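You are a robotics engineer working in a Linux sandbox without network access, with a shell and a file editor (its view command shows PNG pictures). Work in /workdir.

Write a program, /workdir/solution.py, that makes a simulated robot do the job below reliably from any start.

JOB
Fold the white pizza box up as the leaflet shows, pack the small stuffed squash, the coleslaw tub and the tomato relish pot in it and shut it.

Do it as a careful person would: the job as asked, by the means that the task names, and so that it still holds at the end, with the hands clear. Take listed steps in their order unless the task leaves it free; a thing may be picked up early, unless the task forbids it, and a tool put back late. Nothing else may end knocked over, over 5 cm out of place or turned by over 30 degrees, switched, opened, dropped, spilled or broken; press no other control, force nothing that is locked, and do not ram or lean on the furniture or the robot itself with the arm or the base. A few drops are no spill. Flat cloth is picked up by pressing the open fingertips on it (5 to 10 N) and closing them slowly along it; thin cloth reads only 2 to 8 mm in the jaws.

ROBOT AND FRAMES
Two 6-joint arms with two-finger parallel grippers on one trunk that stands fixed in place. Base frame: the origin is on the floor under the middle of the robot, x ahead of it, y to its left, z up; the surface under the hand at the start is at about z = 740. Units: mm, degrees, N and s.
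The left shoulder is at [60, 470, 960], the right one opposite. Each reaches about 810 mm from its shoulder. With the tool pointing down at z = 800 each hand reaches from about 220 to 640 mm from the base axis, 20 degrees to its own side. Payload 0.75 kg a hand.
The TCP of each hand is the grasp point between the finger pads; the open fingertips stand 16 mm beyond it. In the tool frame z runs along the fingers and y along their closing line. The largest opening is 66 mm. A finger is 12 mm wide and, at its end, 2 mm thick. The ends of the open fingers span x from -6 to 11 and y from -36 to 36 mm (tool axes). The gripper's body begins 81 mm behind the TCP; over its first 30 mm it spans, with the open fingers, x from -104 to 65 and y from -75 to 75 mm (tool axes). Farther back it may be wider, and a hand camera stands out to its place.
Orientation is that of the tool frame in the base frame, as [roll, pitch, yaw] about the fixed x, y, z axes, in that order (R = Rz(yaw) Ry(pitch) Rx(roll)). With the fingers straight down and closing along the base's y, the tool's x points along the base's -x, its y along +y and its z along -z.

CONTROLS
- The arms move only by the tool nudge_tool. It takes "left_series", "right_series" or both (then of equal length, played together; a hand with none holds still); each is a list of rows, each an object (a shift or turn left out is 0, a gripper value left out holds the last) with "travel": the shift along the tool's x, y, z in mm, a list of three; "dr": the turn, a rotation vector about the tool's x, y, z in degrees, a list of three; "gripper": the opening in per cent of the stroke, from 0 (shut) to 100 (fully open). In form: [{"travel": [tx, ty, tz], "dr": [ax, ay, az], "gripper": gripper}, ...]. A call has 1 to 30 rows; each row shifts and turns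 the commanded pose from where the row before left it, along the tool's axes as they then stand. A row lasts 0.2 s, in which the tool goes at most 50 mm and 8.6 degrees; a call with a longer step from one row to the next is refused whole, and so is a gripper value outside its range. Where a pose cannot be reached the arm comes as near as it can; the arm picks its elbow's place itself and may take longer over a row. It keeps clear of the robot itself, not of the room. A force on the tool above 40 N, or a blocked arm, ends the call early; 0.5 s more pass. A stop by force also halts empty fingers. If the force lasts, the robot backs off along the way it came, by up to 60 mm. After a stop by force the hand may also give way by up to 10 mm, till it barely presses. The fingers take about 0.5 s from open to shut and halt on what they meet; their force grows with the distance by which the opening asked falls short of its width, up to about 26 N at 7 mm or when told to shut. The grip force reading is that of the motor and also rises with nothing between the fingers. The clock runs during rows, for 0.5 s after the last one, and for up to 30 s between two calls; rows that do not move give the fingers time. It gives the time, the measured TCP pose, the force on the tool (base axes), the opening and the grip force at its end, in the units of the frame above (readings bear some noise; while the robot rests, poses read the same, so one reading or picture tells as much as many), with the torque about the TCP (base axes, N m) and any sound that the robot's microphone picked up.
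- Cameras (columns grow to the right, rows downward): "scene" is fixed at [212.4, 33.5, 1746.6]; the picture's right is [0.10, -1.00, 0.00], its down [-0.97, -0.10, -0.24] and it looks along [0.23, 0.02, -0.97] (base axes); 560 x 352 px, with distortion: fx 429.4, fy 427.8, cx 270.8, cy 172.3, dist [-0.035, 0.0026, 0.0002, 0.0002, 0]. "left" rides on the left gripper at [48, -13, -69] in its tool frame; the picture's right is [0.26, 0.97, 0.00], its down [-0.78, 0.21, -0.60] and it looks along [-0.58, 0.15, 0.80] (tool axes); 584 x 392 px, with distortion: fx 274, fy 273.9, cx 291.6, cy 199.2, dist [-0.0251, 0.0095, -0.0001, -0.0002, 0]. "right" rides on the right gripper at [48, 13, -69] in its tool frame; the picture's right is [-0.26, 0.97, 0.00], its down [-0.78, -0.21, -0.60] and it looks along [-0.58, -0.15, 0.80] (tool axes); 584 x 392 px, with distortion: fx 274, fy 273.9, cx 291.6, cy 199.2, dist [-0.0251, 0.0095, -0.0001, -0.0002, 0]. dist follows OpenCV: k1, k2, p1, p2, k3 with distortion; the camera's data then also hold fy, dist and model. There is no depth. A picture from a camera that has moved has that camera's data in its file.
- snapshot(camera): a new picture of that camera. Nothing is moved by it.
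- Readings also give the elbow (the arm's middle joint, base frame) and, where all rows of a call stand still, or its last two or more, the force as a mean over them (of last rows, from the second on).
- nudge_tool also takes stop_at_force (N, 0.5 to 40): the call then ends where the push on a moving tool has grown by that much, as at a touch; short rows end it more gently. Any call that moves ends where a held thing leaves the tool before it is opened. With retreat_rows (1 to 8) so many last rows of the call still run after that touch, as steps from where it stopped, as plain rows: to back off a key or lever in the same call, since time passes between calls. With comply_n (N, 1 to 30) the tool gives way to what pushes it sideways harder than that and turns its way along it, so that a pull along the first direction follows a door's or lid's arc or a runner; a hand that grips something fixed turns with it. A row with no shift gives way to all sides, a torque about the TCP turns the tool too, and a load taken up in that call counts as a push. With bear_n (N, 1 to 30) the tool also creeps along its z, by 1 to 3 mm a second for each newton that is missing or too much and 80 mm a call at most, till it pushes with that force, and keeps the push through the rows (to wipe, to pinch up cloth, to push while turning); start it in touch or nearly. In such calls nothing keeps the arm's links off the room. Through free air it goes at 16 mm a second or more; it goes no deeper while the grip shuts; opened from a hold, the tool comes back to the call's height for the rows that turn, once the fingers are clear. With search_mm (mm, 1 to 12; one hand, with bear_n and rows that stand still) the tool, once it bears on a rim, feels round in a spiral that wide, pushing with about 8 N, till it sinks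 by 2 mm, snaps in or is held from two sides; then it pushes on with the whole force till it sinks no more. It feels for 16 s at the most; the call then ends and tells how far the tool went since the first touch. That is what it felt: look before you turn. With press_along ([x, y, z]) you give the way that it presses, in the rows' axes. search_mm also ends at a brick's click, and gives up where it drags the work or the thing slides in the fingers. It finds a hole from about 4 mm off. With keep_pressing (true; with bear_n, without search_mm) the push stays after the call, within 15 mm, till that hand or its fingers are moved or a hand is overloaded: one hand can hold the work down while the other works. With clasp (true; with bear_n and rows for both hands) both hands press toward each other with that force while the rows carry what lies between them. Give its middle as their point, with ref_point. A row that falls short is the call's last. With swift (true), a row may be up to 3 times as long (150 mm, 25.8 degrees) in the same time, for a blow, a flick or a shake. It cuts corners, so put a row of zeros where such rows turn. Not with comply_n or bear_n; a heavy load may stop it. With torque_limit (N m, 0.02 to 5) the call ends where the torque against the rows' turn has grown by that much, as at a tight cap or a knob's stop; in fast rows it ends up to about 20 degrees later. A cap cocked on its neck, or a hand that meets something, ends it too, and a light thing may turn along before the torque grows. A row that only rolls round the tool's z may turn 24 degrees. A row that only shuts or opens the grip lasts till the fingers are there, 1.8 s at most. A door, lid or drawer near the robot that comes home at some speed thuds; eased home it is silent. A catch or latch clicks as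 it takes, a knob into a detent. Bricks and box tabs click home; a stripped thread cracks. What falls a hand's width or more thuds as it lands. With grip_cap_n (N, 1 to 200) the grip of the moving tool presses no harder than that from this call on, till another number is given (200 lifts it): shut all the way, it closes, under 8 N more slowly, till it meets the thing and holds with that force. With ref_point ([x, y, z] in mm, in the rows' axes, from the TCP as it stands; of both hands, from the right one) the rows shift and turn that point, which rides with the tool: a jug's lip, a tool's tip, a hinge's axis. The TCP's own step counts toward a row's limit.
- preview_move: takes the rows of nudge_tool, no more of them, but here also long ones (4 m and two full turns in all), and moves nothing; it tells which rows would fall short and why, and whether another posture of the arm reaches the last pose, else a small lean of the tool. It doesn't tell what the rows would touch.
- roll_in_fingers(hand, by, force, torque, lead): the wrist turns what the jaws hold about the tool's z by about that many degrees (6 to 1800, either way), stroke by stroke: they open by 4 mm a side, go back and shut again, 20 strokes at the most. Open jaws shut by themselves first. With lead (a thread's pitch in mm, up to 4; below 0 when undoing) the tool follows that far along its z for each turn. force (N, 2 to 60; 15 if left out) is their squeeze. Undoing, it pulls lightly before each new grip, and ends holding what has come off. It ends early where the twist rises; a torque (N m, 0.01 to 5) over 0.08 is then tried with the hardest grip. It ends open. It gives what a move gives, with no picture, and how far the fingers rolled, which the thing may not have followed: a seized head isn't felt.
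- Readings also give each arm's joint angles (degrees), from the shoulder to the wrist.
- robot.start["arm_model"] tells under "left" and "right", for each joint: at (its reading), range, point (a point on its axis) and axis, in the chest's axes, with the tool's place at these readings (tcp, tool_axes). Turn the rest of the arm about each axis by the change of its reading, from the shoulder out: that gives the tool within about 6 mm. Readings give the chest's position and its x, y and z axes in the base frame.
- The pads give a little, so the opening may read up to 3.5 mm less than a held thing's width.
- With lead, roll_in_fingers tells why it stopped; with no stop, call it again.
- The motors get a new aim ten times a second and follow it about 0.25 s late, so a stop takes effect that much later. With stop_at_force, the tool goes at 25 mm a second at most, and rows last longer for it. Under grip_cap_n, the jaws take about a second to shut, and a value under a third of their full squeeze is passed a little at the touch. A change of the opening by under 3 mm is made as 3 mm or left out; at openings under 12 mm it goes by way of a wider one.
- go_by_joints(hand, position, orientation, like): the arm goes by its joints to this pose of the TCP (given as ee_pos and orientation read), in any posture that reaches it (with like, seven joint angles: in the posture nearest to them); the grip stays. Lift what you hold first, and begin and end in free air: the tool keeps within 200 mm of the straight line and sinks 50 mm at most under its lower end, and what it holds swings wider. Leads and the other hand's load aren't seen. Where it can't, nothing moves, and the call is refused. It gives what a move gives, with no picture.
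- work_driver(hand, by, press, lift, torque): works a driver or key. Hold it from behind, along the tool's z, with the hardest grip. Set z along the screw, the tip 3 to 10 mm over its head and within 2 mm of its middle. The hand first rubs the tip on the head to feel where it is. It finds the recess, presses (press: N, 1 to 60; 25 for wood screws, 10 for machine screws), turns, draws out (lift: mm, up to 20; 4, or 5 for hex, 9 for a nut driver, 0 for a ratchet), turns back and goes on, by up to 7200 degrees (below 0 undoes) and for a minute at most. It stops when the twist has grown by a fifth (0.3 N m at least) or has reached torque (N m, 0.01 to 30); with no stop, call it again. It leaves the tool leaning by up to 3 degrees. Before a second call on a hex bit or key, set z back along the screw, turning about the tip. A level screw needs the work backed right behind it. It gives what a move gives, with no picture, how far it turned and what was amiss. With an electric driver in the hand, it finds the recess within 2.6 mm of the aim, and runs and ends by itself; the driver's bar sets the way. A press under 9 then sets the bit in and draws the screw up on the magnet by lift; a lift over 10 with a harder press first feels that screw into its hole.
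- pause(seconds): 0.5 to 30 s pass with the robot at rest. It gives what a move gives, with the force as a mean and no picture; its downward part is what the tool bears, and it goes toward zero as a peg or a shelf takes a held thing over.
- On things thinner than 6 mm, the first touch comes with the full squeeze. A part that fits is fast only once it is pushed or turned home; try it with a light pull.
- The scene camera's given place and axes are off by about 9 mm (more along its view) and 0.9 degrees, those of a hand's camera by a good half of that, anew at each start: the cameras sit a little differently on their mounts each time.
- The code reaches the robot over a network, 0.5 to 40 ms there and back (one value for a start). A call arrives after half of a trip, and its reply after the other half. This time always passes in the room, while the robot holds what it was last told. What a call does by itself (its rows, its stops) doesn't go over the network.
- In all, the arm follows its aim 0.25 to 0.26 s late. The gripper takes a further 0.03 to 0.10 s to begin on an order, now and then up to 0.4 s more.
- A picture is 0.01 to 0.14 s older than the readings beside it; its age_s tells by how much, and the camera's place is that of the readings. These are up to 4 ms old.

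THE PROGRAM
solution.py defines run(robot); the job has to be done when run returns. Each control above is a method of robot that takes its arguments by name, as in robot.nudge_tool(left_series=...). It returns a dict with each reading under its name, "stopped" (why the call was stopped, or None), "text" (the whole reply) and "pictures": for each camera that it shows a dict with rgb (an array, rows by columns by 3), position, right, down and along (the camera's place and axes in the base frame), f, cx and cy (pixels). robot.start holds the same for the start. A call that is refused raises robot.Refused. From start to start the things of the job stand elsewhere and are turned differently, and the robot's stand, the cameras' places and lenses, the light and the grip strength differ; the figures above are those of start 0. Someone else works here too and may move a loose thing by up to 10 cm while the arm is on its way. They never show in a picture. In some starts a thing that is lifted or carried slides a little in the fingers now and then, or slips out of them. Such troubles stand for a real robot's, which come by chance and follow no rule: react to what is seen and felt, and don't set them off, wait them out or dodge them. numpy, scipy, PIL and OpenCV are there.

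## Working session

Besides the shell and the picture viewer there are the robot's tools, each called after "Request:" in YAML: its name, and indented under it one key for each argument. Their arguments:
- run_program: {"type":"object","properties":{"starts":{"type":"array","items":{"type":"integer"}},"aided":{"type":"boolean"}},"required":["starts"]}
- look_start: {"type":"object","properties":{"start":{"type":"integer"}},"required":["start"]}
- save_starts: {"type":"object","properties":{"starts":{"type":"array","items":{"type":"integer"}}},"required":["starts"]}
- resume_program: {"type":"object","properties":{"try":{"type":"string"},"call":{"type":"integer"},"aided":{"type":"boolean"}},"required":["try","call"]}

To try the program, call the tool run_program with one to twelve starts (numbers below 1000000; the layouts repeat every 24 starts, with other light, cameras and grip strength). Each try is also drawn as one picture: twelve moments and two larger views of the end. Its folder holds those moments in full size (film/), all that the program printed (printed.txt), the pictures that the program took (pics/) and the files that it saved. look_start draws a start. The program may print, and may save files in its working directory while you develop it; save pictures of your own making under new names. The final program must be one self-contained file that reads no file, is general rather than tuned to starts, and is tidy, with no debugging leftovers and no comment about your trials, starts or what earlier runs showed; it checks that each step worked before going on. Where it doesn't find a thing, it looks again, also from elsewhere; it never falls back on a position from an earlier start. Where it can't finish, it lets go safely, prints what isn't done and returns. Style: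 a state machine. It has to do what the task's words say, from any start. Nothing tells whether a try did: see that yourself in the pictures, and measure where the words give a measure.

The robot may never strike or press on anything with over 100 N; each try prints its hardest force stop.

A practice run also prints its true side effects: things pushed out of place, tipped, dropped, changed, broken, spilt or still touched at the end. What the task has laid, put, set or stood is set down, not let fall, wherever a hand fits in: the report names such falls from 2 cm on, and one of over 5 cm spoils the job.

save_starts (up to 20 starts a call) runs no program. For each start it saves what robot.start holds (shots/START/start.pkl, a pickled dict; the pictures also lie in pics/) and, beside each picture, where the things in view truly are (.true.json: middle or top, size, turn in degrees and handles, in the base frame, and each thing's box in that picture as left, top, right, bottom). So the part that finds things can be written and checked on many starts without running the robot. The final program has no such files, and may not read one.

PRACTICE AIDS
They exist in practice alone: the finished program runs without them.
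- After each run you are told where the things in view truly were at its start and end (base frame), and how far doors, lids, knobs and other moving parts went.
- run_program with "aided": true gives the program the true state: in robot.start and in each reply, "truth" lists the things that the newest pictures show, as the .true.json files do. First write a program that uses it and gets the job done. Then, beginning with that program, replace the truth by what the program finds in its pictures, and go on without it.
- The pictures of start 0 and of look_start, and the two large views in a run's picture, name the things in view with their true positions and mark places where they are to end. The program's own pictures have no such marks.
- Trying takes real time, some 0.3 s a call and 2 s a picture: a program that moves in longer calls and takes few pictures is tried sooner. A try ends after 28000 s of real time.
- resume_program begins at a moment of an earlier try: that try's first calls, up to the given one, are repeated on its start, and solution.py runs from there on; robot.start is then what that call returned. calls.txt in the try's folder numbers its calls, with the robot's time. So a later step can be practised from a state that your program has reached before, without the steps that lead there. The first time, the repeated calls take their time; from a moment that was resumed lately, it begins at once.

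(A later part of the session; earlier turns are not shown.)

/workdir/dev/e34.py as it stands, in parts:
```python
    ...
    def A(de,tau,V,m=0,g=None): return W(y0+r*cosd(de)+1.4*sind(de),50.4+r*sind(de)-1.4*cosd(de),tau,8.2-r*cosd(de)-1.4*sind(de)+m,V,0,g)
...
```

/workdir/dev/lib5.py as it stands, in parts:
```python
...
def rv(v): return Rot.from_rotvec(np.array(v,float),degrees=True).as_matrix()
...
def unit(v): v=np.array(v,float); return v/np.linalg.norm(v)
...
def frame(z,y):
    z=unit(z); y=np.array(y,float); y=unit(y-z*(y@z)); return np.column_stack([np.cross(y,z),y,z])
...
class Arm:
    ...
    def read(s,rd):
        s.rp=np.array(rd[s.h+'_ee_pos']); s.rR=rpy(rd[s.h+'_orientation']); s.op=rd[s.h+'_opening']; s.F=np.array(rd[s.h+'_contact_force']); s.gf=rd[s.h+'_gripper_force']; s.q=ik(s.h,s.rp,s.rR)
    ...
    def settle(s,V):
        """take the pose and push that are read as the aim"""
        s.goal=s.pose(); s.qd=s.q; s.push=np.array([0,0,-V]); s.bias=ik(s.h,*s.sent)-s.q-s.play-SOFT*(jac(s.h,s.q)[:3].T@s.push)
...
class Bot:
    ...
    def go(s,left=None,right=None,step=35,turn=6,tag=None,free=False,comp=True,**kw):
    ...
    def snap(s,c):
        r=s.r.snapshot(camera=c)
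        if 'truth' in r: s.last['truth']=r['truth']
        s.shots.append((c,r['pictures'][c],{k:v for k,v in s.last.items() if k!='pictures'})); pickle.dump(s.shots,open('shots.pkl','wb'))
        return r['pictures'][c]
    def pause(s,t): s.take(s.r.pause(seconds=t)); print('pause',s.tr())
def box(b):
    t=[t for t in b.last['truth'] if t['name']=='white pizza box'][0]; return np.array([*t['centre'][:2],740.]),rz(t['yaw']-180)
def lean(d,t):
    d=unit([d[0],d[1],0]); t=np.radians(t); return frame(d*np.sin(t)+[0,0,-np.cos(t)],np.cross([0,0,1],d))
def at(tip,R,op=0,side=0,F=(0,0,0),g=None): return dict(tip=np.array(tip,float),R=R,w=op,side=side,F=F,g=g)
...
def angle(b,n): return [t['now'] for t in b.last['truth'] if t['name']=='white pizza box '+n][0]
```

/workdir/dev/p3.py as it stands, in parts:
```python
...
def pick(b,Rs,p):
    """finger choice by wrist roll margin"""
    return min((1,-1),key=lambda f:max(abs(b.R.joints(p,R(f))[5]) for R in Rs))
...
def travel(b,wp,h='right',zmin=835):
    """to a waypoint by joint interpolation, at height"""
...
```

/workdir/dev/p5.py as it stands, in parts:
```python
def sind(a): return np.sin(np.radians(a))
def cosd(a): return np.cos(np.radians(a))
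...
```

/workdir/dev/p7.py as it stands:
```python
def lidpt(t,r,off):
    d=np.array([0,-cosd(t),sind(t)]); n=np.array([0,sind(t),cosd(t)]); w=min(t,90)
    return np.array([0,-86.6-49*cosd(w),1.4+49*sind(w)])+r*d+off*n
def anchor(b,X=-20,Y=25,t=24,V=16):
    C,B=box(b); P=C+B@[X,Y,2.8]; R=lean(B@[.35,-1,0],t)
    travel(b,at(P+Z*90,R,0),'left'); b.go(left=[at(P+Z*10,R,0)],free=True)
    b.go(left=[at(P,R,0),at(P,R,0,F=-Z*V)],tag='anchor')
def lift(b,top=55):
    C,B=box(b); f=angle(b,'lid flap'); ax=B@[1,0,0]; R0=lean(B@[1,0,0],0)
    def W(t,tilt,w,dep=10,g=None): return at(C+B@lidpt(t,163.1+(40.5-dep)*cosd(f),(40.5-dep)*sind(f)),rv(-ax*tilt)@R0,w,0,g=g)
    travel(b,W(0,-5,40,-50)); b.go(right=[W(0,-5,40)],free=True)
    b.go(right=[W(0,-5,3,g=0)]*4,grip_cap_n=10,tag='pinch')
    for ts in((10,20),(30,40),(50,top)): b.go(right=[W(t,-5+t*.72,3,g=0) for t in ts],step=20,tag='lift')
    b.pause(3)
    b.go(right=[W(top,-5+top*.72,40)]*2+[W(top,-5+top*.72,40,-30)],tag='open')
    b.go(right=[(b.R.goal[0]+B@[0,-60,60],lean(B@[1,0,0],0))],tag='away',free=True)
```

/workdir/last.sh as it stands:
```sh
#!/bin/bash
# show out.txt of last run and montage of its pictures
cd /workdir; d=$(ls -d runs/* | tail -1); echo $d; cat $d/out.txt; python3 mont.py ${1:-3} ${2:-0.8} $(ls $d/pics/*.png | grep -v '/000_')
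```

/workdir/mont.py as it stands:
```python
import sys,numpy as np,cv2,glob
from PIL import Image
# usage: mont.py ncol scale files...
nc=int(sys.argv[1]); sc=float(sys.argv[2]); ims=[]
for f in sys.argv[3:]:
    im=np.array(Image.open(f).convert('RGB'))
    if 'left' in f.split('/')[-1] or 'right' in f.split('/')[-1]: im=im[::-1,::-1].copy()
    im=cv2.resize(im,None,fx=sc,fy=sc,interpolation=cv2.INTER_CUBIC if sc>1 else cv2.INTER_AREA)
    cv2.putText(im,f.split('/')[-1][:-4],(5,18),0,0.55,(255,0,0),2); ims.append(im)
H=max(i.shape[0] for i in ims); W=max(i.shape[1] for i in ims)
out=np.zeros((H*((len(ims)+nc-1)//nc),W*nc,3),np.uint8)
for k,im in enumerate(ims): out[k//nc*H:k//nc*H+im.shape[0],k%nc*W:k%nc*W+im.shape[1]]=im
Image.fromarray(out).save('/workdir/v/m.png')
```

Request:
resume_program:
  try: "runs/059_start12"
  call: 286
  aided: true

```text
start 12: the program ran to its end; ended at 599 s after 24 calls; force stops 1, the hardest at 40 N; side effects: supper box is still touched; picture: runs/060_start12/film.png
truly, at the start (base frame, mm): white pizza box middle [422.0, -164.0, 741.0], turned -180.0 degrees; small stuffed squash middle [593.0, 152.0, 768.0], turned -86.0 degrees; white pizza box inside top [422.0, -165.0, 743.0], turned -180.0 degrees; coleslaw tub middle [473.0, 145.0, 769.0], turned -86.0 degrees; tomato relish pot middle [396.0, 140.0, 765.0], turned -86.0 degrees; cherry cheese board middle [518.0, 147.0, 745.0], turned -86.0 degrees; white pizza box right side middle [296.0, -164.0, 741.0], turned to -0.0 degrees (shut 90.0, open 0.0); white pizza box back wall middle [422.0, -275.0, 741.0], turned to -0.0 degrees (shut 90.0, open 0.0); white pizza box front wall middle [422.0, -53.0, 741.0], turned to -0.0 degrees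 (shut 90.0, open 0.0); white pizza box right back ear middle [296.0, -275.0, 741.0], turned to 0.0 degrees (shut 90.0, open 0.0); white pizza box right front ear middle [296.0, -52.0, 741.0], turned to -0.0 degrees (shut 90.0, open 0.0); white pizza box wall top middle [421.0, -25.0, 741.0], turned to -0.0 degrees (shut 90.0, open 0.0); white pizza box left side middle [548.0, -163.0, 741.0], turned to 0.0 degrees (shut 90.0, open 0.0); white pizza box inner wall middle [421.0, 3.0, 741.0], turned to -0.0 degrees (shut 90.0, open 0.0); white pizza box left back ear middle [548.0, -274.0, 741.0], turned to 0.0 degrees (shut 90.0, open 0.0); white pizza box left front ear middle [548.0, -51.0, 741.0], turned to -0.0 degrees (shut 90.0, open 0.0)
truly, at the end (base frame, mm): white pizza box middle [404.0, -117.0, 741.0], turned 173.0 degrees; small stuffed squash middle [593.0, 152.0, 768.0], turned -86.0 degrees; white pizza box inside top [404.0, -119.0, 743.0], turned 173.0 degrees; coleslaw tub middle [473.0, 145.0, 769.0], turned -86.0 degrees; tomato relish pot middle [396.0, 140.0, 765.0], turned -86.0 degrees; white pizza box inner wall middle [413.0, -38.0, 767.0], turned to 95.7 degrees (shut 90.0, open 0.0); white pizza box front wall middle [414.0, -31.0, 766.0], turned to 89.4 degrees (shut 90.0, open 0.0); white pizza box wall top middle [414.0, -34.0, 791.0], turned to 83.4 degrees (shut 90.0, open 0.0); white pizza box right side middle [303.0, -106.0, 766.0], turned to 88.8 degrees (shut 90.0, open 0.0); white pizza box left front ear middle [486.0, -43.0, 767.0], turned to 89.6 degrees (shut 90.0, open 0.0); white pizza box left side middle [505.0, -129.0, 766.0], turned to 89.0 degrees (shut 90.0, open 0.0); white pizza box right back ear middle [316.0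, -204.0, 766.0], turned to 61.3 degrees (shut 90.0, open 0.0); white pizza box back wall middle [391.0, -228.0, 741.0], turned to 0.0 degrees (shut 90.0, open 0.0); white pizza box left back ear middle [470.0, -221.0, 766.0], turned to 63.6 degrees (shut 90.0, open 0.0); white pizza box lid flap middle [372.0, -398.0, 820.0], turned to 83.4 degrees (shut 90.0, open 0.0); white pizza box left lid wing middle [474.0, -335.0, 790.0], turned to 97.8 degrees (shut 90.0, open 0.0)
truly, parts that move: white pizza box right side turns from 90 (shut) to 0 (open) degrees: -0 at the start, -0 to 88.9 on the way, 88.8 at the end; white pizza box back wall turns from 90 (shut) to 0 (open) degrees: -0 at the start, -0.4 to 7.3 on the way, 0 at the end; white pizza box front wall turns from 90 (shut) to 0 (open) degrees: -0 at the start, -0 to 89.6 on the way, 89.4 at the end; white pizza box right back ear turns from 90 (shut) to 0 (open) degrees: 0 at the start, 0 to 61.3 on the way, 61.3 at the end; white pizza box right front ear turns from 90 (shut) to 0 (open) degrees: -0 at the start, -0 to -0 on the way, -0 at the end; white pizza box wall top turns from 90 (shut) to 0 (open) degrees: -0 at the start, -0 to 83.4 on the way, 83.4 at the end; white pizza box left side turns from 90 (shut) to 0 (open) degrees: 0 at the start, 0 to 89.8 on the way, 89 at the end; white pizza box inner wall turns from 90 (shut) to 0 (open) degrees: -0 at the start, -0 to 97.7 on the way, 95.7 at the end
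```

```bash
cd /workdir && ./last.sh 2 1
```

```text
runs/060_start12
touch r e [-1.6 -0.1 0.0] tips [433.8 -350.5 742.8] [498.2 -357.2 742.8] F [4.6 1.6 14.8] op 64.7 0.1 llw=67 lf=103 lbe=63 rlw=98 rbe=61 ls=90 rs=89 wt=83 box 406,-114,742 -6 0
load r e [-1.7 -0.2 -0.2] tips [433.9 -350.6 742.5] [498.0 -357.3 742.7] F [8.6 0.1 33.3] op 64.4 0.0 box 406,-114,742 -6 0
a 44.77797598301465
sweep r e [-5.3 3.8 0.7] tips [429.2 -346.1 744.1] [465.5 -350.1 767.3] F [6.3 2.3 11.5] op 43.3 0.0 llw=112 box 404,-115,742 -7 0
sweep r e [-4.9 4.3 0.4] tips [429.6 -345.9 743.6] [452.6 -348.0 758.8] F [-2.0 0.2 25.9] op 27.7 0.0 llw=142 box 404,-115,742 -7 0
sweep r e [-5.5 1.5 0.5] tips [428.6 -348.9 743.4] [447.4 -350.2 749.8] F [-3.5 -0.5 22.4] op 19.9 0.2 llw=164 box 403,-115,742 -7 0
pause box 403,-115,742 -7 0
back r e [-5.8 0.0 -0.2] tips [428.2 -350.9 742.8] [493.8 -356.5 745.9] F [-7.1 -2.9 20.5] op 65.9 0.0 llw=98 box 402,-116,742 -7 0
left r e [0.1 -0.2 -3.5] tips [440.1 -350.9 819.3] [505.5 -357.8 822.7] F [-0.9 0.6 -2.0] op 65.9 0.1 box 403,-116,742 -7 0
anchor l e [0.3 3.2 -0.8] tips [386.4 -85.5 742.0] F [-3.6 3.7 21.0] op 0.0 15.3 iw=96 fw=89 box 404,-117,741 -7 0
pinch r e [-0.9 -2.1 -1.4] tips [367.7 -406.9 769.9] [367.2 -410.7 769.6] F [-1.1 -3.0 10.6] op 3.9 13.5 lf=96 box 404,-117,741 -7 0
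lift r e [0.2 -7.3 -4.7] tips [371.5 -389.9 834.6] [371.1 -393.4 835.2] F [-1.3 -2.4 -3.6] op 3.5 10.5 lf=86 l=15 bw=7 box 404,-117,741 -7 0
lift r e [1.4 -5.6 -3.5] tips [378.2 -344.4 892.1] [377.8 -347.2 893.4] F [-4.9 -3.5 0.6] op 3.1 9.0 lf=73 l=40 box 404,-117,741 -7 0
lift r e [1.8 -2.5 -4.7] tips [383.9 -298.3 922.0] F [-4.5 -3.2 -2.7] op 2.3 8.2 lf=59 l=59 box 404,-117,741 -7 0
pause box 404,-117,741 -7 0
open r e [2.3 -3.7 -3.1] tips [391.1 -246.4 926.9] [387.0 -279.2 950.5] F [-3.1 -3.8 -0.7] op 40.6 0.0 bw=0 l=21 lf=83 box 404,-117,741 -7 0
away r e [2.4 -4.5 -2.4] tips [385.3 -294.8 996.4] [380.2 -335.0 996.9] F [4.6 1.8 1.5] op 40.6 0.0 box 404,-117,741 -7 0
```

```bash
cd /workdir
cat runs/060_start12/calls.txt | tail -26 | tr '\n' ';'
cat >> dev/p7.py <<'EOF'
def lift(b,sx=1,r=75,top=90):
    C,B=box(b); f=angle(b,'left lid wing' if sx>0 else 'right lid wing'); ax=B@[1,0,0]; R0=frame(-Z,B@[-1,0,0])
    if (R0[:,0]@B[:,1])>0: R0=frame(-Z,B@[1,0,0])
    def W(t,w,h=22,g=None): return at(C+B@(lidpt(t,r,h)+[sx*(97.3+26*cosd(f)),0,0]),rv(-ax*max(0,t-25)*.5)@R0,w,0,g=g)
    travel(b,W(0,40,90)); b.go(right=[W(0,40)],free=True)
    b.go(right=[W(0,3,g=0)]*4,grip_cap_n=14,tag='pinch')
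    for ts in((10,20),(30,40),(50,60),(70,80),(85,top)): b.go(right=[W(t,3,g=0) for t in ts],step=20,tag='lift')
    b.pause(6); b.snap('scene')
    b.go(right=[W(t,3,g=0) for t in(80,70,60,50)],step=20,tag='down')
    b.go(right=[W(50,30)]*2+[W(50,30,60)],tag='open')
    b.go(right=[(b.R.goal[0]+[0,0,110],None)],tag='away',free=True)
EOF
cat > dev/e41.py <<'EOF'
def main(b):
    b.snap('scene')
    anchor(b,-60,10,16,18); lift(b); b.snap('scene')
EOF
cat dev/lib5.py dev/p3.py dev/p5.py dev/p6.py dev/p7.py dev/e41.py > solution.py
```

```text
285 547.9 s nudge_tool;286 549.6 s nudge_tool;287 549.6 s snapshot;288 553.0 s nudge_tool;289 554.1 s nudge_tool;290 555.5 s nudge_tool;291 556.4 s nudge_tool;292 558.6 s nudge_tool;293 559.9 s nudge_tool;294 561.3 s nudge_tool;295 569.8 s pause;296 572.7 s nudge_tool;297 574.4 s nudge_tool;298 578.4 s nudge_tool;299 579.5 s nudge_tool;300 580.8 s nudge_tool;301 584.8 s nudge_tool;302 585.7 s nudge_tool;303 587.7 s nudge_tool;304 589.0 s nudge_tool;305 590.4 s nudge_tool;306 592.0 s nudge_tool;307 595.5 s pause;308 597.1 s nudge_tool;309 598.8 s nudge_tool;310 598.8 s snapshot;
```

Request:
resume_program:
  try: "runs/060_start12"
  call: 297
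  aided: true

```text
start 12: the program ran to its end; ended at 604 s after 18 calls; force stops 0; side effects: supper box is still touched; picture: runs/061_start12/film.png
truly, at the start (base frame, mm): white pizza box middle [422.0, -164.0, 741.0], turned -180.0 degrees; small stuffed squash middle [593.0, 152.0, 768.0], turned -86.0 degrees; white pizza box inside top [422.0, -165.0, 743.0], turned -180.0 degrees; coleslaw tub middle [473.0, 145.0, 769.0], turned -86.0 degrees; tomato relish pot middle [396.0, 140.0, 765.0], turned -86.0 degrees; cherry cheese board middle [518.0, 147.0, 745.0], turned -86.0 degrees; white pizza box right side middle [296.0, -164.0, 741.0], turned to -0.0 degrees (shut 90.0, open 0.0); white pizza box back wall middle [422.0, -275.0, 741.0], turned to -0.0 degrees (shut 90.0, open 0.0); white pizza box front wall middle [422.0, -53.0, 741.0], turned to -0.0 degrees (shut 90.0, open 0.0); white pizza box right back ear middle [296.0, -275.0, 741.0], turned to 0.0 degrees (shut 90.0, open 0.0); white pizza box right front ear middle [296.0, -52.0, 741.0], turned to -0.0 degrees (shut 90.0, open 0.0); white pizza box wall top middle [421.0, -25.0, 741.0], turned to -0.0 degrees (shut 90.0, open 0.0); white pizza box left side middle [548.0, -163.0, 741.0], turned to 0.0 degrees (shut 90.0, open 0.0); white pizza box inner wall middle [421.0, 3.0, 741.0], turned to -0.0 degrees (shut 90.0, open 0.0); white pizza box left back ear middle [548.0, -274.0, 741.0], turned to 0.0 degrees (shut 90.0, open 0.0); white pizza box left front ear middle [548.0, -51.0, 741.0], turned to -0.0 degrees (shut 90.0, open 0.0)
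truly, at the end (base frame, mm): white pizza box middle [402.0, -118.0, 741.0], turned 173.0 degrees; small stuffed squash middle [593.0, 152.0, 768.0], turned -86.0 degrees; white pizza box inside top [402.0, -120.0, 743.0], turned 173.0 degrees; coleslaw tub middle [473.0, 145.0, 769.0], turned -86.0 degrees; tomato relish pot middle [396.0, 140.0, 765.0], turned -86.0 degrees; white pizza box right side middle [301.0, -106.0, 766.0], turned to 88.7 degrees (shut 90.0, open 0.0); white pizza box inner wall middle [412.0, -39.0, 767.0], turned to 95.8 degrees (shut 90.0, open 0.0); white pizza box front wall middle [413.0, -32.0, 766.0], turned to 89.5 degrees (shut 90.0, open 0.0); white pizza box wall top middle [412.0, -35.0, 791.0], turned to 83.3 degrees (shut 90.0, open 0.0); white pizza box right back ear middle [313.0, -204.0, 766.0], turned to 62.0 degrees (shut 90.0, open 0.0); white pizza box back wall middle [389.0, -229.0, 741.0], turned to 0.0 degrees (shut 90.0, open 0.0); white pizza box left front ear middle [484.0, -44.0, 767.0], turned to 89.8 degrees (shut 90.0, open 0.0); white pizza box left side middle [503.0, -130.0, 766.0], turned to 88.8 degrees (shut 90.0, open 0.0); white pizza box left back ear middle [467.0, -222.0, 766.0], turned to 64.5 degrees (shut 90.0, open 0.0); white pizza box left lid wing middle [475.0, -324.0, 804.0], turned to 90.1 degrees (shut 90.0, open 0.0); white pizza box right lid wing middle [285.0, -301.0, 804.0], turned to 97.6 degrees (shut 90.0, open 0.0)
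truly, parts that move: white pizza box right side turns from 90 (shut) to 0 (open) degrees: -0 at the start, -0 to 88.8 on the way, 88.7 at the end; white pizza box back wall turns from 90 (shut) to 0 (open) degrees: -0 at the start, -0.1 to 8.3 on the way, 0 at the end; white pizza box front wall turns from 90 (shut) to 0 (open) degrees: -0 at the start, -0 to 89.5 on the way, 89.5 at the end; white pizza box right back ear turns from 90 (shut) to 0 (open) degrees: 0 at the start, 0 to 63.5 on the way, 62 at the end; white pizza box right front ear turns from 90 (shut) to 0 (open) degrees: -0 at the start, -0 to -0 on the way, -0 at the end; white pizza box wall top turns from 90 (shut) to 0 (open) degrees: -0 at the start, -0 to 83.3 on the way, 83.3 at the end; white pizza box left side turns from 90 (shut) to 0 (open) degrees: 0 at the start, 0 to 89.7 on the way, 88.8 at the end; white pizza box inner wall turns from 90 (shut) to 0 (open) degrees: -0 at the start, -0 to 95.8 on the way, 95.8 at the end
```

```bash
cd /workdir && ./last.sh 2 1
```

```text
runs/061_start12
anchor l e [0.3 4.0 -2.6] tips [345.0 -94.7 740.2] F [0.3 -0.1 20.7] op 0.0 16.5 rs=89 llw=98 iw=96 fw=89 wt=83 rbe=61 lf=103 lbe=63 ls=90 box 404,-117,741 -7 0
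pinch r e [0.1 -2.0 -1.5] tips [471.5 -339.5 761.9] F [1.9 -1.1 3.9] op 2.3 17.6 llw=92 box 402,-118,741 -7 0
lift r e [-2.6 -3.4 -8.1] tips [470.4 -326.1 796.5] F [0.8 0.4 -9.8] op 2.3 14.2 l=15 bw=8 box 401,-119,742 -8 0
lift r e [-2.4 -5.1 -6.4] tips [474.0 -299.9 831.6] F [-4.9 -3.9 -6.2] op 2.3 14.5 llw=86 l=36 box 403,-118,750 -7 5
lift r e [4.3 -11.5 -8.6] tips [485.2 -268.7 851.3] F [-5.5 -6.4 -6.8] op 2.7 14.9 llw=84 l=53 box 407,-113,755 -4 8
lift r e [13.1 -21.8 -8.2] tips [497.6 -236.0 859.5] [500.6 -236.5 859.5] F [-5.2 -9.4 -8.2] op 3.1 14.4 llw=82 l=67 box 413,-107,759 0 10
lift r e [18.8 -26.8 -7.3] tips [505.6 -219.3 858.4] [509.1 -219.9 858.5] F [-4.6 -12.0 -6.1] op 3.5 14.6 l=74 box 416,-103,758 2 10
pause rbe=63 box 416,-103,758 3 10
down r e [-0.2 -0.2 -8.2] tips [478.4 -277.1 842.4] F [6.8 4.1 -6.2] op 2.7 13.6 llw=87 l=52 rlw=98 box 403,-118,750 -6 5
open r e [0.4 -0.7 -1.0] tips [468.1 -247.0 873.9] [497.5 -250.5 874.1] F [-4.1 -3.1 0.3] op 29.6 0.0 llw=90 bw=0 l=33 box 402,-118,741 -7 0
away r e [0.7 3.3 -3.2] tips [468.4 -243.0 981.9] [497.8 -246.4 981.8] F [0.4 1.3 -1.5] op 29.6 0.0 box 402,-118,741 -7 0
```

View /workdir/v/m.png

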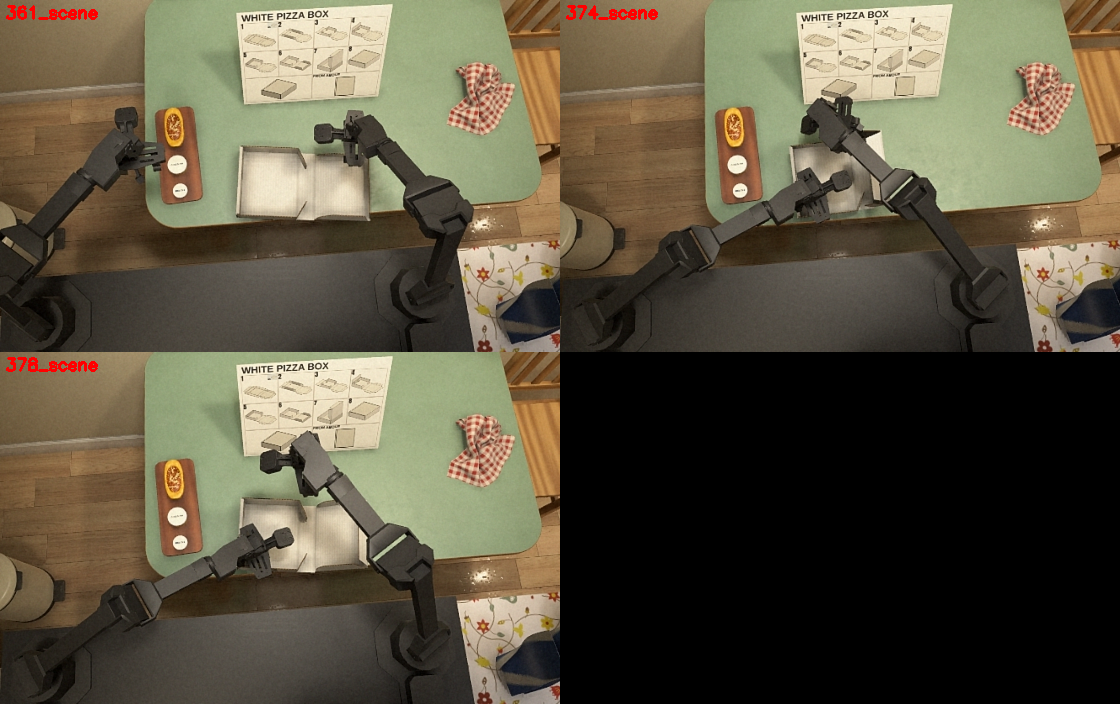

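```bash
cd /workdir
cat >> dev/p7.py <<'EOF'
def ear2(b,sx,sy=-1,A=(-22,63),V=20):
    C,B=box(b); O=C+B@[101.5*sx,83.3*sy,2.8]; u=B@[0,sy,0]; v=B@[-sx,0,0]; A=np.array(A,float); P=O+u*A[0]+v*A[1]
    fing=pick(b,[lambda f,t=t:frame(-Z,f*(u*np.cos(t)+v*np.sin(t))) for t in (-.5,-1.8)],P)
    def S(q,V=V,up=0):
        e=np.array(q)-A; y=unit(u*e[0]+v*e[1])
        return at(P+Z*up,rv(np.cross(y,Z)*5)@frame(-Z,fing*y),min(66,np.linalg.norm(e)),-fing,-Z*V)
    pts=[(37,32),(24,33),(10,35),(-5,35),(-18,32),(-28,27),(-32,24)]
    travel(b,S(pts[0],0,80)); b.go(right=[S(pts[0],0,8)],free=True,turn=8); b.go(right=[S(pts[0],0),S(pts[0])])
    b.go(right=[S(q) for q in pts[1:4]],turn=8,tag='e',grip_cap_n=200); b.go(right=[S(q) for q in pts[4:]],turn=8,tag='e'); b.pause(5)
    b.go(right=[S(q) for q in pts[-2:1:-1]]+[S((22,33)),S((22,33),0),S((22,33),0,80)],turn=8,tag='left')
    b.go(right=[(None,None,66)],free=True)
def shut(b,r=100):
    C,B=box(b); t0=angle(b,'back wall')+angle(b,'lid'); a=b.R
    def W(t,off=-2,F=(0,0,0),dr=0): return at(C+B@lidpt(t,r+dr,off-3),lean(B@[0,1,0],max(0,62-max(0,t-50)*.7)),66,0,F)
    g=a.goal[0]; b.go(right=[(g+B@[0,-170,20],None,66)],free=True)
    w=W(t0,-25); w['tip']=w['tip']-w['R'][:,2]*90; travel(b,w); b.go(right=[W(t0,-18)],tag='pre',free=True)
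    for ts in((t0,60,70),(80,90),(100,110)): b.go(right=[W(t) for t in ts],step=15,tag='push')
    p,R=b.L.goal; b.go(left=[(p,R,0,(0,0,0)),(p-R[:,2]*80,R),(p+B@[0,200,130],R)],tag='off')
    for ts in((120,130),(140,150),(160,170)): b.go(right=[W(t) for t in ts],step=15,tag='push'); 
    b.snap('scene')
    b.go(right=[W(180,2,-Z*10,4)],step=15,tag='press'); b.pause(4)
    b.go(right=[W(180,2,dr=4),W(180,-100)],step=15,tag='up'); b.pause(4)
EOF
cat > dev/e42.py <<'EOF'
def main(b):
    b.snap('scene'); ear2(b,1); ear2(b,-1)
    if min(angle(b,'left back ear'),angle(b,'right back ear'))<84: return
    anchor(b,-60,10,16,18); lift(b); b.snap('scene'); shut(b); b.snap('right')
EOF
cat dev/lib5.py dev/p3.py dev/p5.py dev/p6.py dev/p7.py dev/e42.py > solution.py
```

```text
(no output)
```

Request:
resume_program:
  try: "runs/060_start12"
  call: 297
  aided: true

```text
start 12: the program ran to its end; ended at 619 s after 18 calls; force stops 0; side effects: none; picture: runs/062_start12/film.png
truly, at the start (base frame, mm): white pizza box middle [422.0, -164.0, 741.0], turned -180.0 degrees; small stuffed squash middle [593.0, 152.0, 768.0], turned -86.0 degrees; white pizza box inside top [422.0, -165.0, 743.0], turned -180.0 degrees; coleslaw tub middle [473.0, 145.0, 769.0], turned -86.0 degrees; tomato relish pot middle [396.0, 140.0, 765.0], turned -86.0 degrees; cherry cheese board middle [518.0, 147.0, 745.0], turned -86.0 degrees; white pizza box right side middle [296.0, -164.0, 741.0], turned to -0.0 degrees (shut 90.0, open 0.0); white pizza box back wall middle [422.0, -275.0, 741.0], turned to -0.0 degrees (shut 90.0, open 0.0); white pizza box front wall middle [422.0, -53.0, 741.0], turned to -0.0 degrees (shut 90.0, open 0.0); white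 pizza box right back ear middle [296.0, -275.0, 741.0], turned to 0.0 degrees (shut 90.0, open 0.0); white pizza box right front ear middle [296.0, -52.0, 741.0], turned to -0.0 degrees (shut 90.0, open 0.0); white pizza box wall top middle [421.0, -25.0, 741.0], turned to -0.0 degrees (shut 90.0, open 0.0); white pizza box left side middle [548.0, -163.0, 741.0], turned to 0.0 degrees (shut 90.0, open 0.0); white pizza box inner wall middle [421.0, 3.0, 741.0], turned to -0.0 degrees (shut 90.0, open 0.0); white pizza box left back ear middle [548.0, -274.0, 741.0], turned to 0.0 degrees (shut 90.0, open 0.0); white pizza box left front ear middle [548.0, -51.0, 741.0], turned to -0.0 degrees (shut 90.0, open 0.0)
truly, at the end (base frame, mm): white pizza box middle [402.0, -118.0, 741.0], turned 173.0 degrees; small stuffed squash middle [593.0, 152.0, 768.0], turned -86.0 degrees; white pizza box inside top [402.0, -120.0, 743.0], turned 173.0 degrees; coleslaw tub middle [473.0, 145.0, 769.0], turned -86.0 degrees; tomato relish pot middle [396.0, 140.0, 765.0], turned -86.0 degrees; white pizza box right back ear middle [319.0, -187.0, 767.0], turned to 100.4 degrees (shut 90.0, open 0.0); white pizza box wall top middle [412.0, -35.0, 791.0], turned to 83.4 degrees (shut 90.0, open 0.0); white pizza box right front ear middle [339.0, -27.0, 767.0], turned to 89.6 degrees (shut 90.0, open 0.0); white pizza box inner wall middle [411.0, -39.0, 767.0], turned to 95.7 degrees (shut 90.0, open 0.0); white pizza box front wall middle [412.0, -32.0, 766.0], turned to 89.4 degrees (shut 90.0, open 0.0); white pizza box right side middle [301.0, -106.0, 766.0], turned to 88.8 degrees (shut 90.0, open 0.0); white pizza box back wall middle [389.0, -228.0, 742.0], turned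 to 0.0 degrees (shut 90.0, open 0.0); white pizza box right lid wing middle [283.0, -326.0, 760.0], turned to 97.7 degrees (shut 90.0, open 0.0); white pizza box lid middle [377.0, -334.0, 742.0], turned to -0.1 degrees (shut 90.0, open 0.0); white pizza box left side middle [503.0, -130.0, 766.0], turned to 88.9 degrees (shut 90.0, open 0.0); white pizza box left lid wing middle [471.0, -348.0, 760.0], turned to 97.8 degrees (shut 90.0, open 0.0)
truly, parts that move: white pizza box right side turns from 90 (shut) to 0 (open) degrees: -0 at the start, -0 to 89 on the way, 88.8 at the end; white pizza box back wall turns from 90 (shut) to 0 (open) degrees: -0 at the start, -0 to 0.2 on the way, 0 at the end; white pizza box front wall turns from 90 (shut) to 0 (open) degrees: -0 at the start, -0 to 89.4 on the way, 89.4 at the end; white pizza box right back ear turns from 90 (shut) to 0 (open) degrees: 0 at the start, 0 to 170.4 on the way, 100.4 at the end; white pizza box right front ear turns from 90 (shut) to 0 (open) degrees: -0 at the start, -0 to 89.6 on the way, 89.6 at the end; white pizza box wall top turns from 90 (shut) to 0 (open) degrees: -0 at the start, -0 to 83.4 on the way, 83.4 at the end; white pizza box left side turns from 90 (shut) to 0 (open) degrees: 0 at the start, 0 to 90.1 on the way, 88.9 at the end; white pizza box inner wall turns from 90 (shut) to 0 (open) degrees: -0 at the start, -0 to 95.8 on the way, 95.7 at the end
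```

```bash
cd /workdir && ./last.sh 2 1
```

```text
runs/062_start12
e r e [2.6 -3.3 0.0] tips [436.8 -184.3 742.8] [461.2 -205.4 745.7] F [1.7 1.1 22.6] op 32.4 0.0 lbe=142 ls=90 rbe=61 llw=98 iw=96 wt=83 fw=89 rs=89 rlw=98 box 403,-117,741 -7 0
e r e [2.1 -4.6 -0.3] tips [436.2 -185.3 742.6] [474.9 -182.0 745.9] F [-1.6 -1.5 19.8] op 39.0 0.1 lbe=172 box 402,-118,741 -7 0
pause box 402,-118,741 -6 0
left r e [1.4 -0.9 -2.3] tips [435.1 -182.3 820.4] [459.3 -230.0 825.4] F [1.2 0.4 -1.9] op 53.8 0.2 lbe=101 box 402,-117,741 -7 0
e r e [-0.7 -4.4 0.0] tips [326.3 -190.9 745.9] [355.0 -177.9 742.8] F [-6.3 -5.1 22.9] op 31.6 0.0 rbe=146 box 401,-119,741 -7 0
e r e [-2.0 -3.1 -0.6] tips [317.5 -162.2 745.7] [353.8 -175.9 742.3] F [0.0 1.0 19.4] op 39.0 0.1 rbe=170 box 401,-119,741 -7 0
pause box 401,-119,741 -7 0
left r e [-0.2 -1.9 -0.4] tips [321.0 -215.2 827.2] [356.2 -174.8 822.3] F [-0.4 0.2 -2.6] op 53.8 0.0 rbe=100 box 402,-118,741 -7 0
STOP None ['left hand out of reach, approached as far as the arm can: row 12 (row 12: the arm would meet the other arm; short by 13.0 mm and 3.0 degrees)']
```

```bash
cd /workdir; tail -2 runs/062_start12/calls.txt; cat > dev/e42.py <<'EOF'
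def main(b):
    b.go(right=[(b.R.goal[0]+[100,-170,30],None)],free=True); b.snap('scene')
    anchor(b,-60,10,16,18); lift(b); b.snap('scene'); shut(b); b.snap('right')
EOF
cat dev/lib5.py dev/p3.py dev/p5.py dev/p6.py dev/p7.py dev/e42.py > solution.py
sed -i "s/b.snap('scene')\n    b.go(right=\[W(t,3,g=0) for t in(80/XX/" solution.py
```

```text
314 616.2 s nudge_tool
315 619.2 s nudge_tool
```

Request:
resume_program:
  try: "runs/062_start12"
  call: 314
  aided: true

```text
start 12: the program crashed; ended at 649 s after 19 calls; force stops 0; side effects: supper box is still touched; picture: runs/063_start12/film.png
truly, at the start (base frame, mm): white pizza box middle [422.0, -164.0, 741.0], turned -180.0 degrees; small stuffed squash middle [593.0, 152.0, 768.0], turned -86.0 degrees; white pizza box inside top [422.0, -165.0, 743.0], turned -180.0 degrees; coleslaw tub middle [473.0, 145.0, 769.0], turned -86.0 degrees; tomato relish pot middle [396.0, 140.0, 765.0], turned -86.0 degrees; cherry cheese board middle [518.0, 147.0, 745.0], turned -86.0 degrees; white pizza box right side middle [296.0, -164.0, 741.0], turned to -0.0 degrees (shut 90.0, open 0.0); white pizza box back wall middle [422.0, -275.0, 741.0], turned to -0.0 degrees (shut 90.0, open 0.0); white pizza box front wall middle [422.0, -53.0, 741.0], turned to -0.0 degrees (shut 90.0, open 0.0); white pizza box right back ear middle [296.0, -275.0, 741.0], turned to 0.0 degrees (shut 90.0, open 0.0); white pizza box right front ear middle [296.0, -52.0, 741.0], turned to -0.0 degrees (shut 90.0, open 0.0); white pizza box wall top middle [421.0, -25.0, 741.0], turned to -0.0 degrees (shut 90.0, open 0.0); white pizza box left side middle [548.0, -163.0, 741.0], turned to 0.0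 degrees (shut 90.0, open 0.0); white pizza box inner wall middle [421.0, 3.0, 741.0], turned to -0.0 degrees (shut 90.0, open 0.0); white pizza box left back ear middle [548.0, -274.0, 741.0], turned to 0.0 degrees (shut 90.0, open 0.0); white pizza box left front ear middle [548.0, -51.0, 741.0], turned to -0.0 degrees (shut 90.0, open 0.0)
truly, at the end (base frame, mm): white pizza box middle [401.0, -117.0, 741.0], turned 173.0 degrees; small stuffed squash middle [593.0, 152.0, 768.0], turned -86.0 degrees; coleslaw tub middle [473.0, 145.0, 769.0], turned -86.0 degrees; tomato relish pot middle [396.0, 140.0, 765.0], turned -86.0 degrees; white pizza box right side middle [300.0, -104.0, 766.0], turned to 88.9 degrees (shut 90.0, open 0.0); white pizza box inner wall middle [411.0, -38.0, 767.0], turned to 95.6 degrees (shut 90.0, open 0.0); white pizza box front wall middle [411.0, -31.0, 766.0], turned to 89.4 degrees (shut 90.0, open 0.0); white pizza box wall top middle [411.0, -34.0, 791.0], turned to 83.5 degrees (shut 90.0, open 0.0); white pizza box right back ear middle [317.0, -185.0, 766.0], turned to 100.3 degrees (shut 90.0, open 0.0); white pizza box back wall middle [388.0, -223.0, 755.0], turned to 33.7 degrees (shut 90.0, open 0.0); white pizza box left front ear middle [483.0, -43.0, 767.0], turned to 89.6 degrees (shut 90.0, open 0.0); white pizza box left side middle [502.0, -129.0, 766.0], turned to 88.9 degrees (shut 90.0, open 0.0); white pizza box left back ear middle [466.0, -203.0, 766.0], turned to 101.1 degrees (shut 90.0, open 0.0); white pizza box left lid wing middle [474.0, -315.0, 831.0], turned to 90.6 degrees (shut 90.0, open 0.0); white pizza box lid flap middle [370.0, -364.0, 872.0], turned to 102.8 degrees (shut 90.0, open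 0.0); white pizza box right lid wing middle [284.0, -292.0, 831.0], turned to 97.6 degrees (shut 90.0, open 0.0)
truly, parts that move: white pizza box right side turns from 90 (shut) to 0 (open) degrees: -0 at the start, -0 to 89 on the way, 88.9 at the end; white pizza box back wall turns from 90 (shut) to 0 (open) degrees: -0 at the start, -0 to 81 on the way, 33.7 at the end; white pizza box front wall turns from 90 (shut) to 0 (open) degrees: -0 at the start, -0 to 89.4 on the way, 89.4 at the end; white pizza box right back ear turns from 90 (shut) to 0 (open) degrees: 0 at the start, 0 to 170.4 on the way, 100.3 at the end; white pizza box right front ear turns from 90 (shut) to 0 (open) degrees: -0 at the start, -0 to -0 on the way, -0 at the end; white pizza box wall top turns from 90 (shut) to 0 (open) degrees: -0 at the start, -0 to 83.5 on the way, 83.5 at the end; white pizza box left side turns from 90 (shut) to 0 (open) degrees: 0 at the start, 0 to 90.1 on the way, 88.9 at the end; white pizza box inner wall turns from 90 (shut) to 0 (open) degrees: -0 at the start, -0 to 95.8 on the way, 95.6 at the end
Traceback (most recent call last):
  File "solution.py", line 130, in run
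    try: main(Bot(robot))
         ~~~~^^^^^^^^^^^^
  File "solution.py", line 371, in main
    anchor(b,-60,10,16,18); lift(b); b.snap('scene'); shut(b); b.snap('right')
                                                      ~~~~^^^
  File "solution.py", line 359, in shut
    C,B=box(b); t0=angle(b,'back wall')+angle(b,'lid'); a=b.R
                                        ~~~~~^^^^^^^^^
  File "solution.py", line 132, in angle
    def angle(b,n): return [t['now'] for t in b.last['truth'] if t['name']=='white pizza box '+n][0]
                           ~~~~~~~~~~~~~~~~~~~~~~~~~~~~~~~~~~~~~~~~~~~~~~~~~~~~~~~~~~~~~~~~~~~~~~^^^
IndexError: list index out of range
```

```bash
cd /workdir && ./last.sh 2 1
```

```text
runs/063_start12
anchor l e [3.0 3.1 -2.3] tips [346.8 -97.7 740.5] F [1.5 -4.1 16.1] op 0.0 18.1 rs=89 iw=96 fw=89 wt=83 rbe=100 llw=98 lf=103 ls=89 lbe=101 box 402,-118,741 -7 0
pinch r e [-0.1 -2.0 -1.6] tips [469.3 -340.5 761.8] F [1.9 -0.3 4.2] op 2.3 19.1 llw=92 box 401,-118,741 -7 0
lift r e [-0.9 -4.0 -5.7] tips [470.2 -327.7 798.8] F [2.7 0.5 -6.4] op 2.3 13.9 l=3 bw=16 box 400,-118,741 -8 0
lift r e [-0.2 -3.0 -1.8] tips [474.5 -298.7 836.2] F [-4.5 -1.8 -3.6] op 2.3 14.2 llw=90 bw=36 box 400,-118,742 -8 0
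lift r e [3.0 -5.7 -2.4] tips [482.2 -263.9 857.5] F [-5.5 -4.4 -4.1] op 2.3 13.9 bw=54 box 401,-117,741 -7 0
lift r e [4.9 -8.5 0.0] tips [489.3 -223.9 867.6] F [-7.2 -7.6 -2.2] op 2.3 14.0 llw=88 bw=72 box 402,-116,741 -7 0
lift r e [5.7 -7.7 2.2] tips [492.7 -201.4 867.7] F [-7.9 -8.4 0.8] op 2.3 14.2 bw=81 box 402,-116,741 -6 0
pause box 402,-115,741 -6 0
down r e [3.3 1.1 0.0] tips [480.3 -276.8 850.6] F [5.9 4.4 -2.0] op 2.3 14.0 llw=91 bw=47 rlw=98 box 401,-117,741 -7 0
open r e [2.2 -2.3 2.1] tips [467.8 -249.4 876.9] [497.5 -253.2 877.3] F [-4.8 -2.5 0.4] op 30.0 0.1 bw=34 l=-0 box 401,-117,741 -7 0
away r e [0.4 -3.2 -0.5] tips [465.9 -250.2 984.4] [495.6 -254.2 984.6] F [0.4 0.2 -2.4] op 30.0 0.1 box 401,-117,741 -7 0
```

```bash
cd /workdir; tail -1 runs/063_start12/calls.txt; sed -i "s/t0=angle(b,'back wall')+angle(b,'lid')/t0=angle(b,'back wall')/" dev/p7.py; cat > dev/e42.py <<'EOF'
def main(b):
    b.L.settle(16); b.L.width=b.L.grip=0; b.snap('scene'); shut(b); b.snap('right'); b.snap('scene')
EOF
cat dev/lib5.py dev/p3.py dev/p5.py dev/p6.py dev/p7.py dev/e42.py > solution.py
```

```text
333 648.5 s snapshot
```

Request:
resume_program:
  try: "runs/063_start12"
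  call: 332
  aided: true

```text
start 12: the program ran to its end; ended at 679 s after 18 calls; force stops 0; side effects: supper box lid is still touched; picture: runs/064_start12/film.png
truly, at the start (base frame, mm): white pizza box middle [422.0, -164.0, 741.0], turned -180.0 degrees; small stuffed squash middle [593.0, 152.0, 768.0], turned -86.0 degrees; white pizza box inside top [422.0, -165.0, 743.0], turned -180.0 degrees; coleslaw tub middle [473.0, 145.0, 769.0], turned -86.0 degrees; tomato relish pot middle [396.0, 140.0, 765.0], turned -86.0 degrees; cherry cheese board middle [518.0, 147.0, 745.0], turned -86.0 degrees; white pizza box right side middle [296.0, -164.0, 741.0], turned to -0.0 degrees (shut 90.0, open 0.0); white pizza box back wall middle [422.0, -275.0, 741.0], turned to -0.0 degrees (shut 90.0, open 0.0); white pizza box front wall middle [422.0, -53.0, 741.0], turned to -0.0 degrees (shut 90.0, open 0.0); white pizza box right back ear middle [296.0, -275.0, 741.0], turned to 0.0 degrees (shut 90.0, open 0.0); white pizza box right front ear middle [296.0, -52.0, 741.0], turned to -0.0 degrees (shut 90.0, open 0.0); white pizza box wall top middle [421.0, -25.0, 741.0], turned to -0.0 degrees (shut 90.0, open 0.0); white pizza box left side middle [548.0, -163.0, 741.0], turned to 0.0 degrees (shut 90.0, open 0.0); white pizza box inner wall middle [421.0, 3.0, 741.0], turned to -0.0 degrees (shut 90.0, open 0.0); white pizza box left back ear middle [548.0, -274.0, 741.0], turned to 0.0 degrees (shut 90.0, open 0.0); white pizza box left front ear middle [548.0, -51.0, 741.0], turned to -0.0 degrees (shut 90.0, open 0.0)
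truly, at the end (base frame, mm): white pizza box middle [419.0, -12.0, 771.0], turned 174.0 degrees; small stuffed squash middle [593.0, 153.0, 768.0], turned -87.0 degrees; coleslaw tub middle [473.0, 145.0, 769.0], turned -87.0 degrees; tomato relish pot middle [396.0, 141.0, 765.0], turned -87.0 degrees; white pizza box lid middle [413.0, -75.0, 930.0], turned to 9.8 degrees (shut 90.0, open 0.0); white pizza box back wall middle [411.0, -92.0, 825.0], turned to 71.8 degrees (shut 90.0, open 0.0); white pizza box right lid wing middle [320.0, -47.0, 929.0], turned to 97.6 degrees (shut 90.0, open 0.0); white pizza box left lid wing middle [511.0, -66.0, 929.0], turned to 90.6 degrees (shut 90.0, open 0.0); white pizza box lid flap middle [416.0, -41.0, 1001.0], turned to 102.0 degrees (shut 90.0, open 0.0); white pizza box wall top middle [428.0, 83.0, 789.0], turned to 83.5 degrees (shut 90.0, open 0.0); white pizza box right back ear middle [338.0, -69.0, 821.0], turned to 100.6 degrees (shut 90.0, open 0.0); white pizza box inner wall middle [427.0, 71.0, 768.0], turned to 95.6 degrees (shut 90.0, open 0.0); white pizza box front wall middle [428.0, 78.0, 764.0], turned to 89.4 degrees (shut 90.0, open 0.0); white pizza box right side middle [318.0, 7.0, 794.0], turned to 88.9 degrees (shut 90.0, open 0.0); white pizza box left side middle [521.0, -14.0, 794.0], turned to 88.9 degrees (shut 90.0, open 0.0); cherry cheese board middle [518.0, 148.0, 745.0], turned -87.0 degrees
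truly, parts that move: white pizza box right side turns from 90 (shut) to 0 (open) degrees: -0 at the start, -0 to 88.9 on the way, 88.9 at the end; white pizza box back wall turns from 90 (shut) to 0 (open) degrees: -0 at the start, -0 to 91 on the way, 71.8 at the end; white pizza box front wall turns from 90 (shut) to 0 (open) degrees: -0 at the start, -0 to 89.4 on the way, 89.4 at the end; white pizza box right back ear turns from 90 (shut) to 0 (open) degrees: 0 at the start, 0 to 104 on the way, 100.6 at the end; white pizza box right front ear turns from 90 (shut) to 0 (open) degrees: -0 at the start, -0 to -0 on the way, -0 at the end; white pizza box wall top turns from 90 (shut) to 0 (open) degrees: -0 at the start, -0 to 83.5 on the way, 83.5 at the end; white pizza box left side turns from 90 (shut) to 0 (open) degrees: 0 at the start, 0 to 88.9 on the way, 88.9 at the end; white pizza box inner wall turns from 90 (shut) to 0 (open) degrees: -0 at the start, -0 to 95.7 on the way, 95.6 at the end
```

```bash
cd /workdir && ./last.sh 2 1
```

```text
runs/064_start12
pre r e [-0.3 1.6 2.5] tips [340.7 -332.2 809.3] [406.2 -339.4 809.1] F [1.5 -0.9 1.5] op 65.9 0.0 rs=89 lf=103 iw=96 fw=89 wt=84 rbe=100 llw=91 rlw=98 bw=36 ls=89 box 401,-117,741 -7 0
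push r e [0.8 -4.4 -0.9] tips [352.0 -258.3 878.3] [417.3 -267.1 879.2] F [-0.1 -1.9 -2.6] op 65.9 0.0 l=4 bw=67 box 401,-117,741 -7 0
push r e [3.3 -4.9 -0.7] tips [360.6 -208.7 889.3] [426.0 -217.0 890.1] F [-3.4 -1.9 0.2] op 65.9 0.0 l=6 bw=85 box 401,-117,741 -7 0
push r e [13.1 -22.6 -3.0] tips [374.8 -192.6 882.3] [440.2 -200.8 883.9] F [-5.3 -12.0 0.9] op 65.9 0.0 l=8 bw=91 lbe=101 box 401,-117,741 -7 0
off l e [4.2 -2.3 -4.6] tips [374.1 100.2 865.6] F [3.2 -2.4 -0.2] op 0.0 18.1 l=3 lf=95 bw=61 box 416,-16,753 -7 8
push r e [4.2 -4.7 -1.1] tips [369.6 -143.9 868.4] [435.1 -151.6 869.8] F [-3.6 -4.6 0.6] op 65.9 0.0 l=6 bw=80 box 416,-16,741 -7 0
push r e [6.9 -1.5 6.2] tips [375.4 -117.2 849.9] [440.9 -124.6 851.9] F [-2.7 -2.9 6.9] op 65.9 0.3 bw=89 box 417,-16,741 -7 0
push r e [8.5 -0.8 3.7] tips [378.6 -102.7 815.4] [444.0 -110.9 817.4] F [-0.1 -0.9 3.2] op 65.9 0.0 l=16 bw=91 lf=97 box 417,-16,741 -7 0
press r e [9.6 -1.5 20.8] tips [380.7 -97.2 810.9] [446.1 -104.8 813.3] F [-7.8 -7.9 33.1] op 65.9 0.4 l=18 lf=100 box 417,-15,741 -7 0
pause rbe=104 lf=102 box 417,-15,741 -7 0
up r e [6.7 -3.9 -6.1] tips [376.9 -103.8 886.8] [442.3 -111.8 888.0] F [-0.6 0.5 -2.9] op 65.9 0.0 l=10 bw=72 rbe=101 box 419,-12,770 -6 19
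pause box 419,-12,771 -6 20
```

View /workdir/v/m.png

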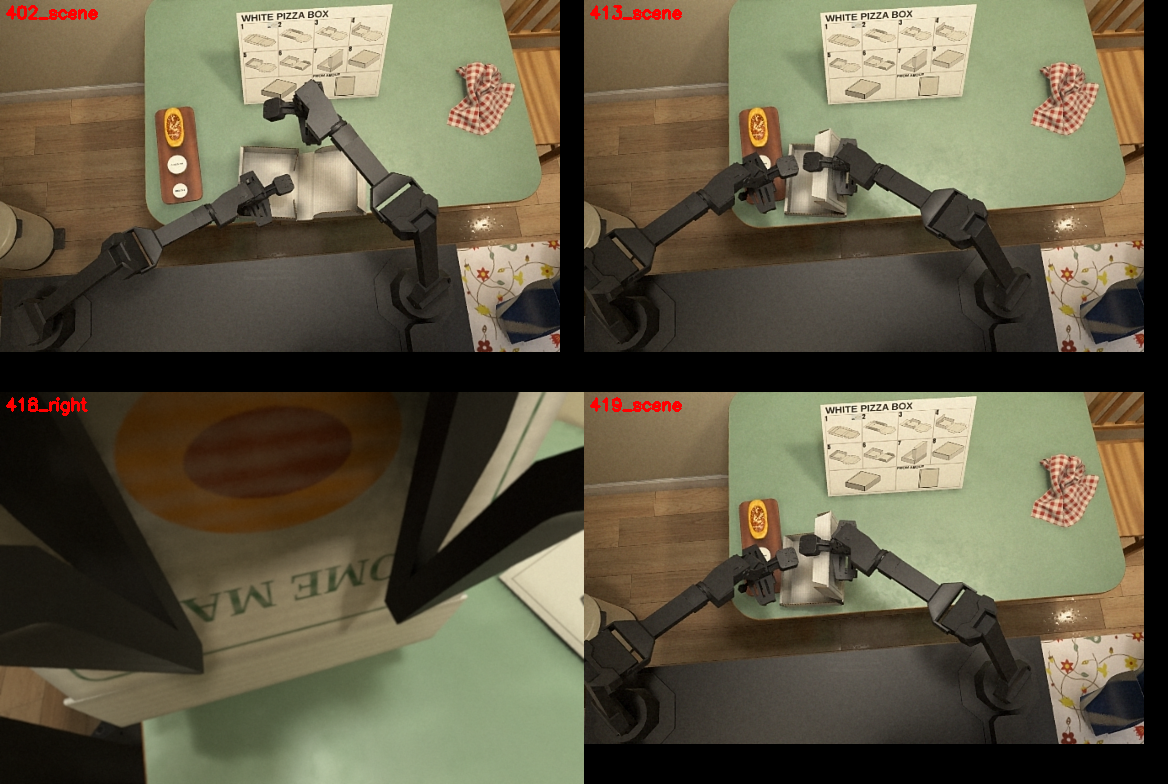

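```bash
cd /workdir && python3 - <<'EOF'
s=open('dev/p7.py').read()
s=s.replace("R=lean(B@[.35,-1,0],t)\n","R=frame(B@unit([.2,-1,0])*sind(t)-Z*cosd(t),B@[0,1,0])\n")
s=s.replace("b.pause(6); b.snap('scene')","b.pause(6)")
s=s.replace("for ts in((t0,60,70),(80,90),(100,110))","for ts in((t0,60,70),(80,90),(100,112))")
s=s.replace("(p-R[:,2]*80,R),(p+B@[0,200,130],R)]","(p-R[:,2]*75,R),(p+B@[0,200,130],R)]")
open('dev/p7.py','w').write(s)
EOF
cat > dev/e42.py <<'EOF'
def main(b):
    b.go(right=[(b.R.goal[0]+[100,-170,30],None)],free=True); b.snap('scene')
    anchor(b,-50,5,28,18); lift(b,top=97); b.snap('scene'); shut(b); b.snap('right'); b.snap('scene')
EOF
cat dev/lib5.py dev/p3.py dev/p5.py dev/p6.py dev/p7.py dev/e42.py > solution.py
```

```text
(no output)
```

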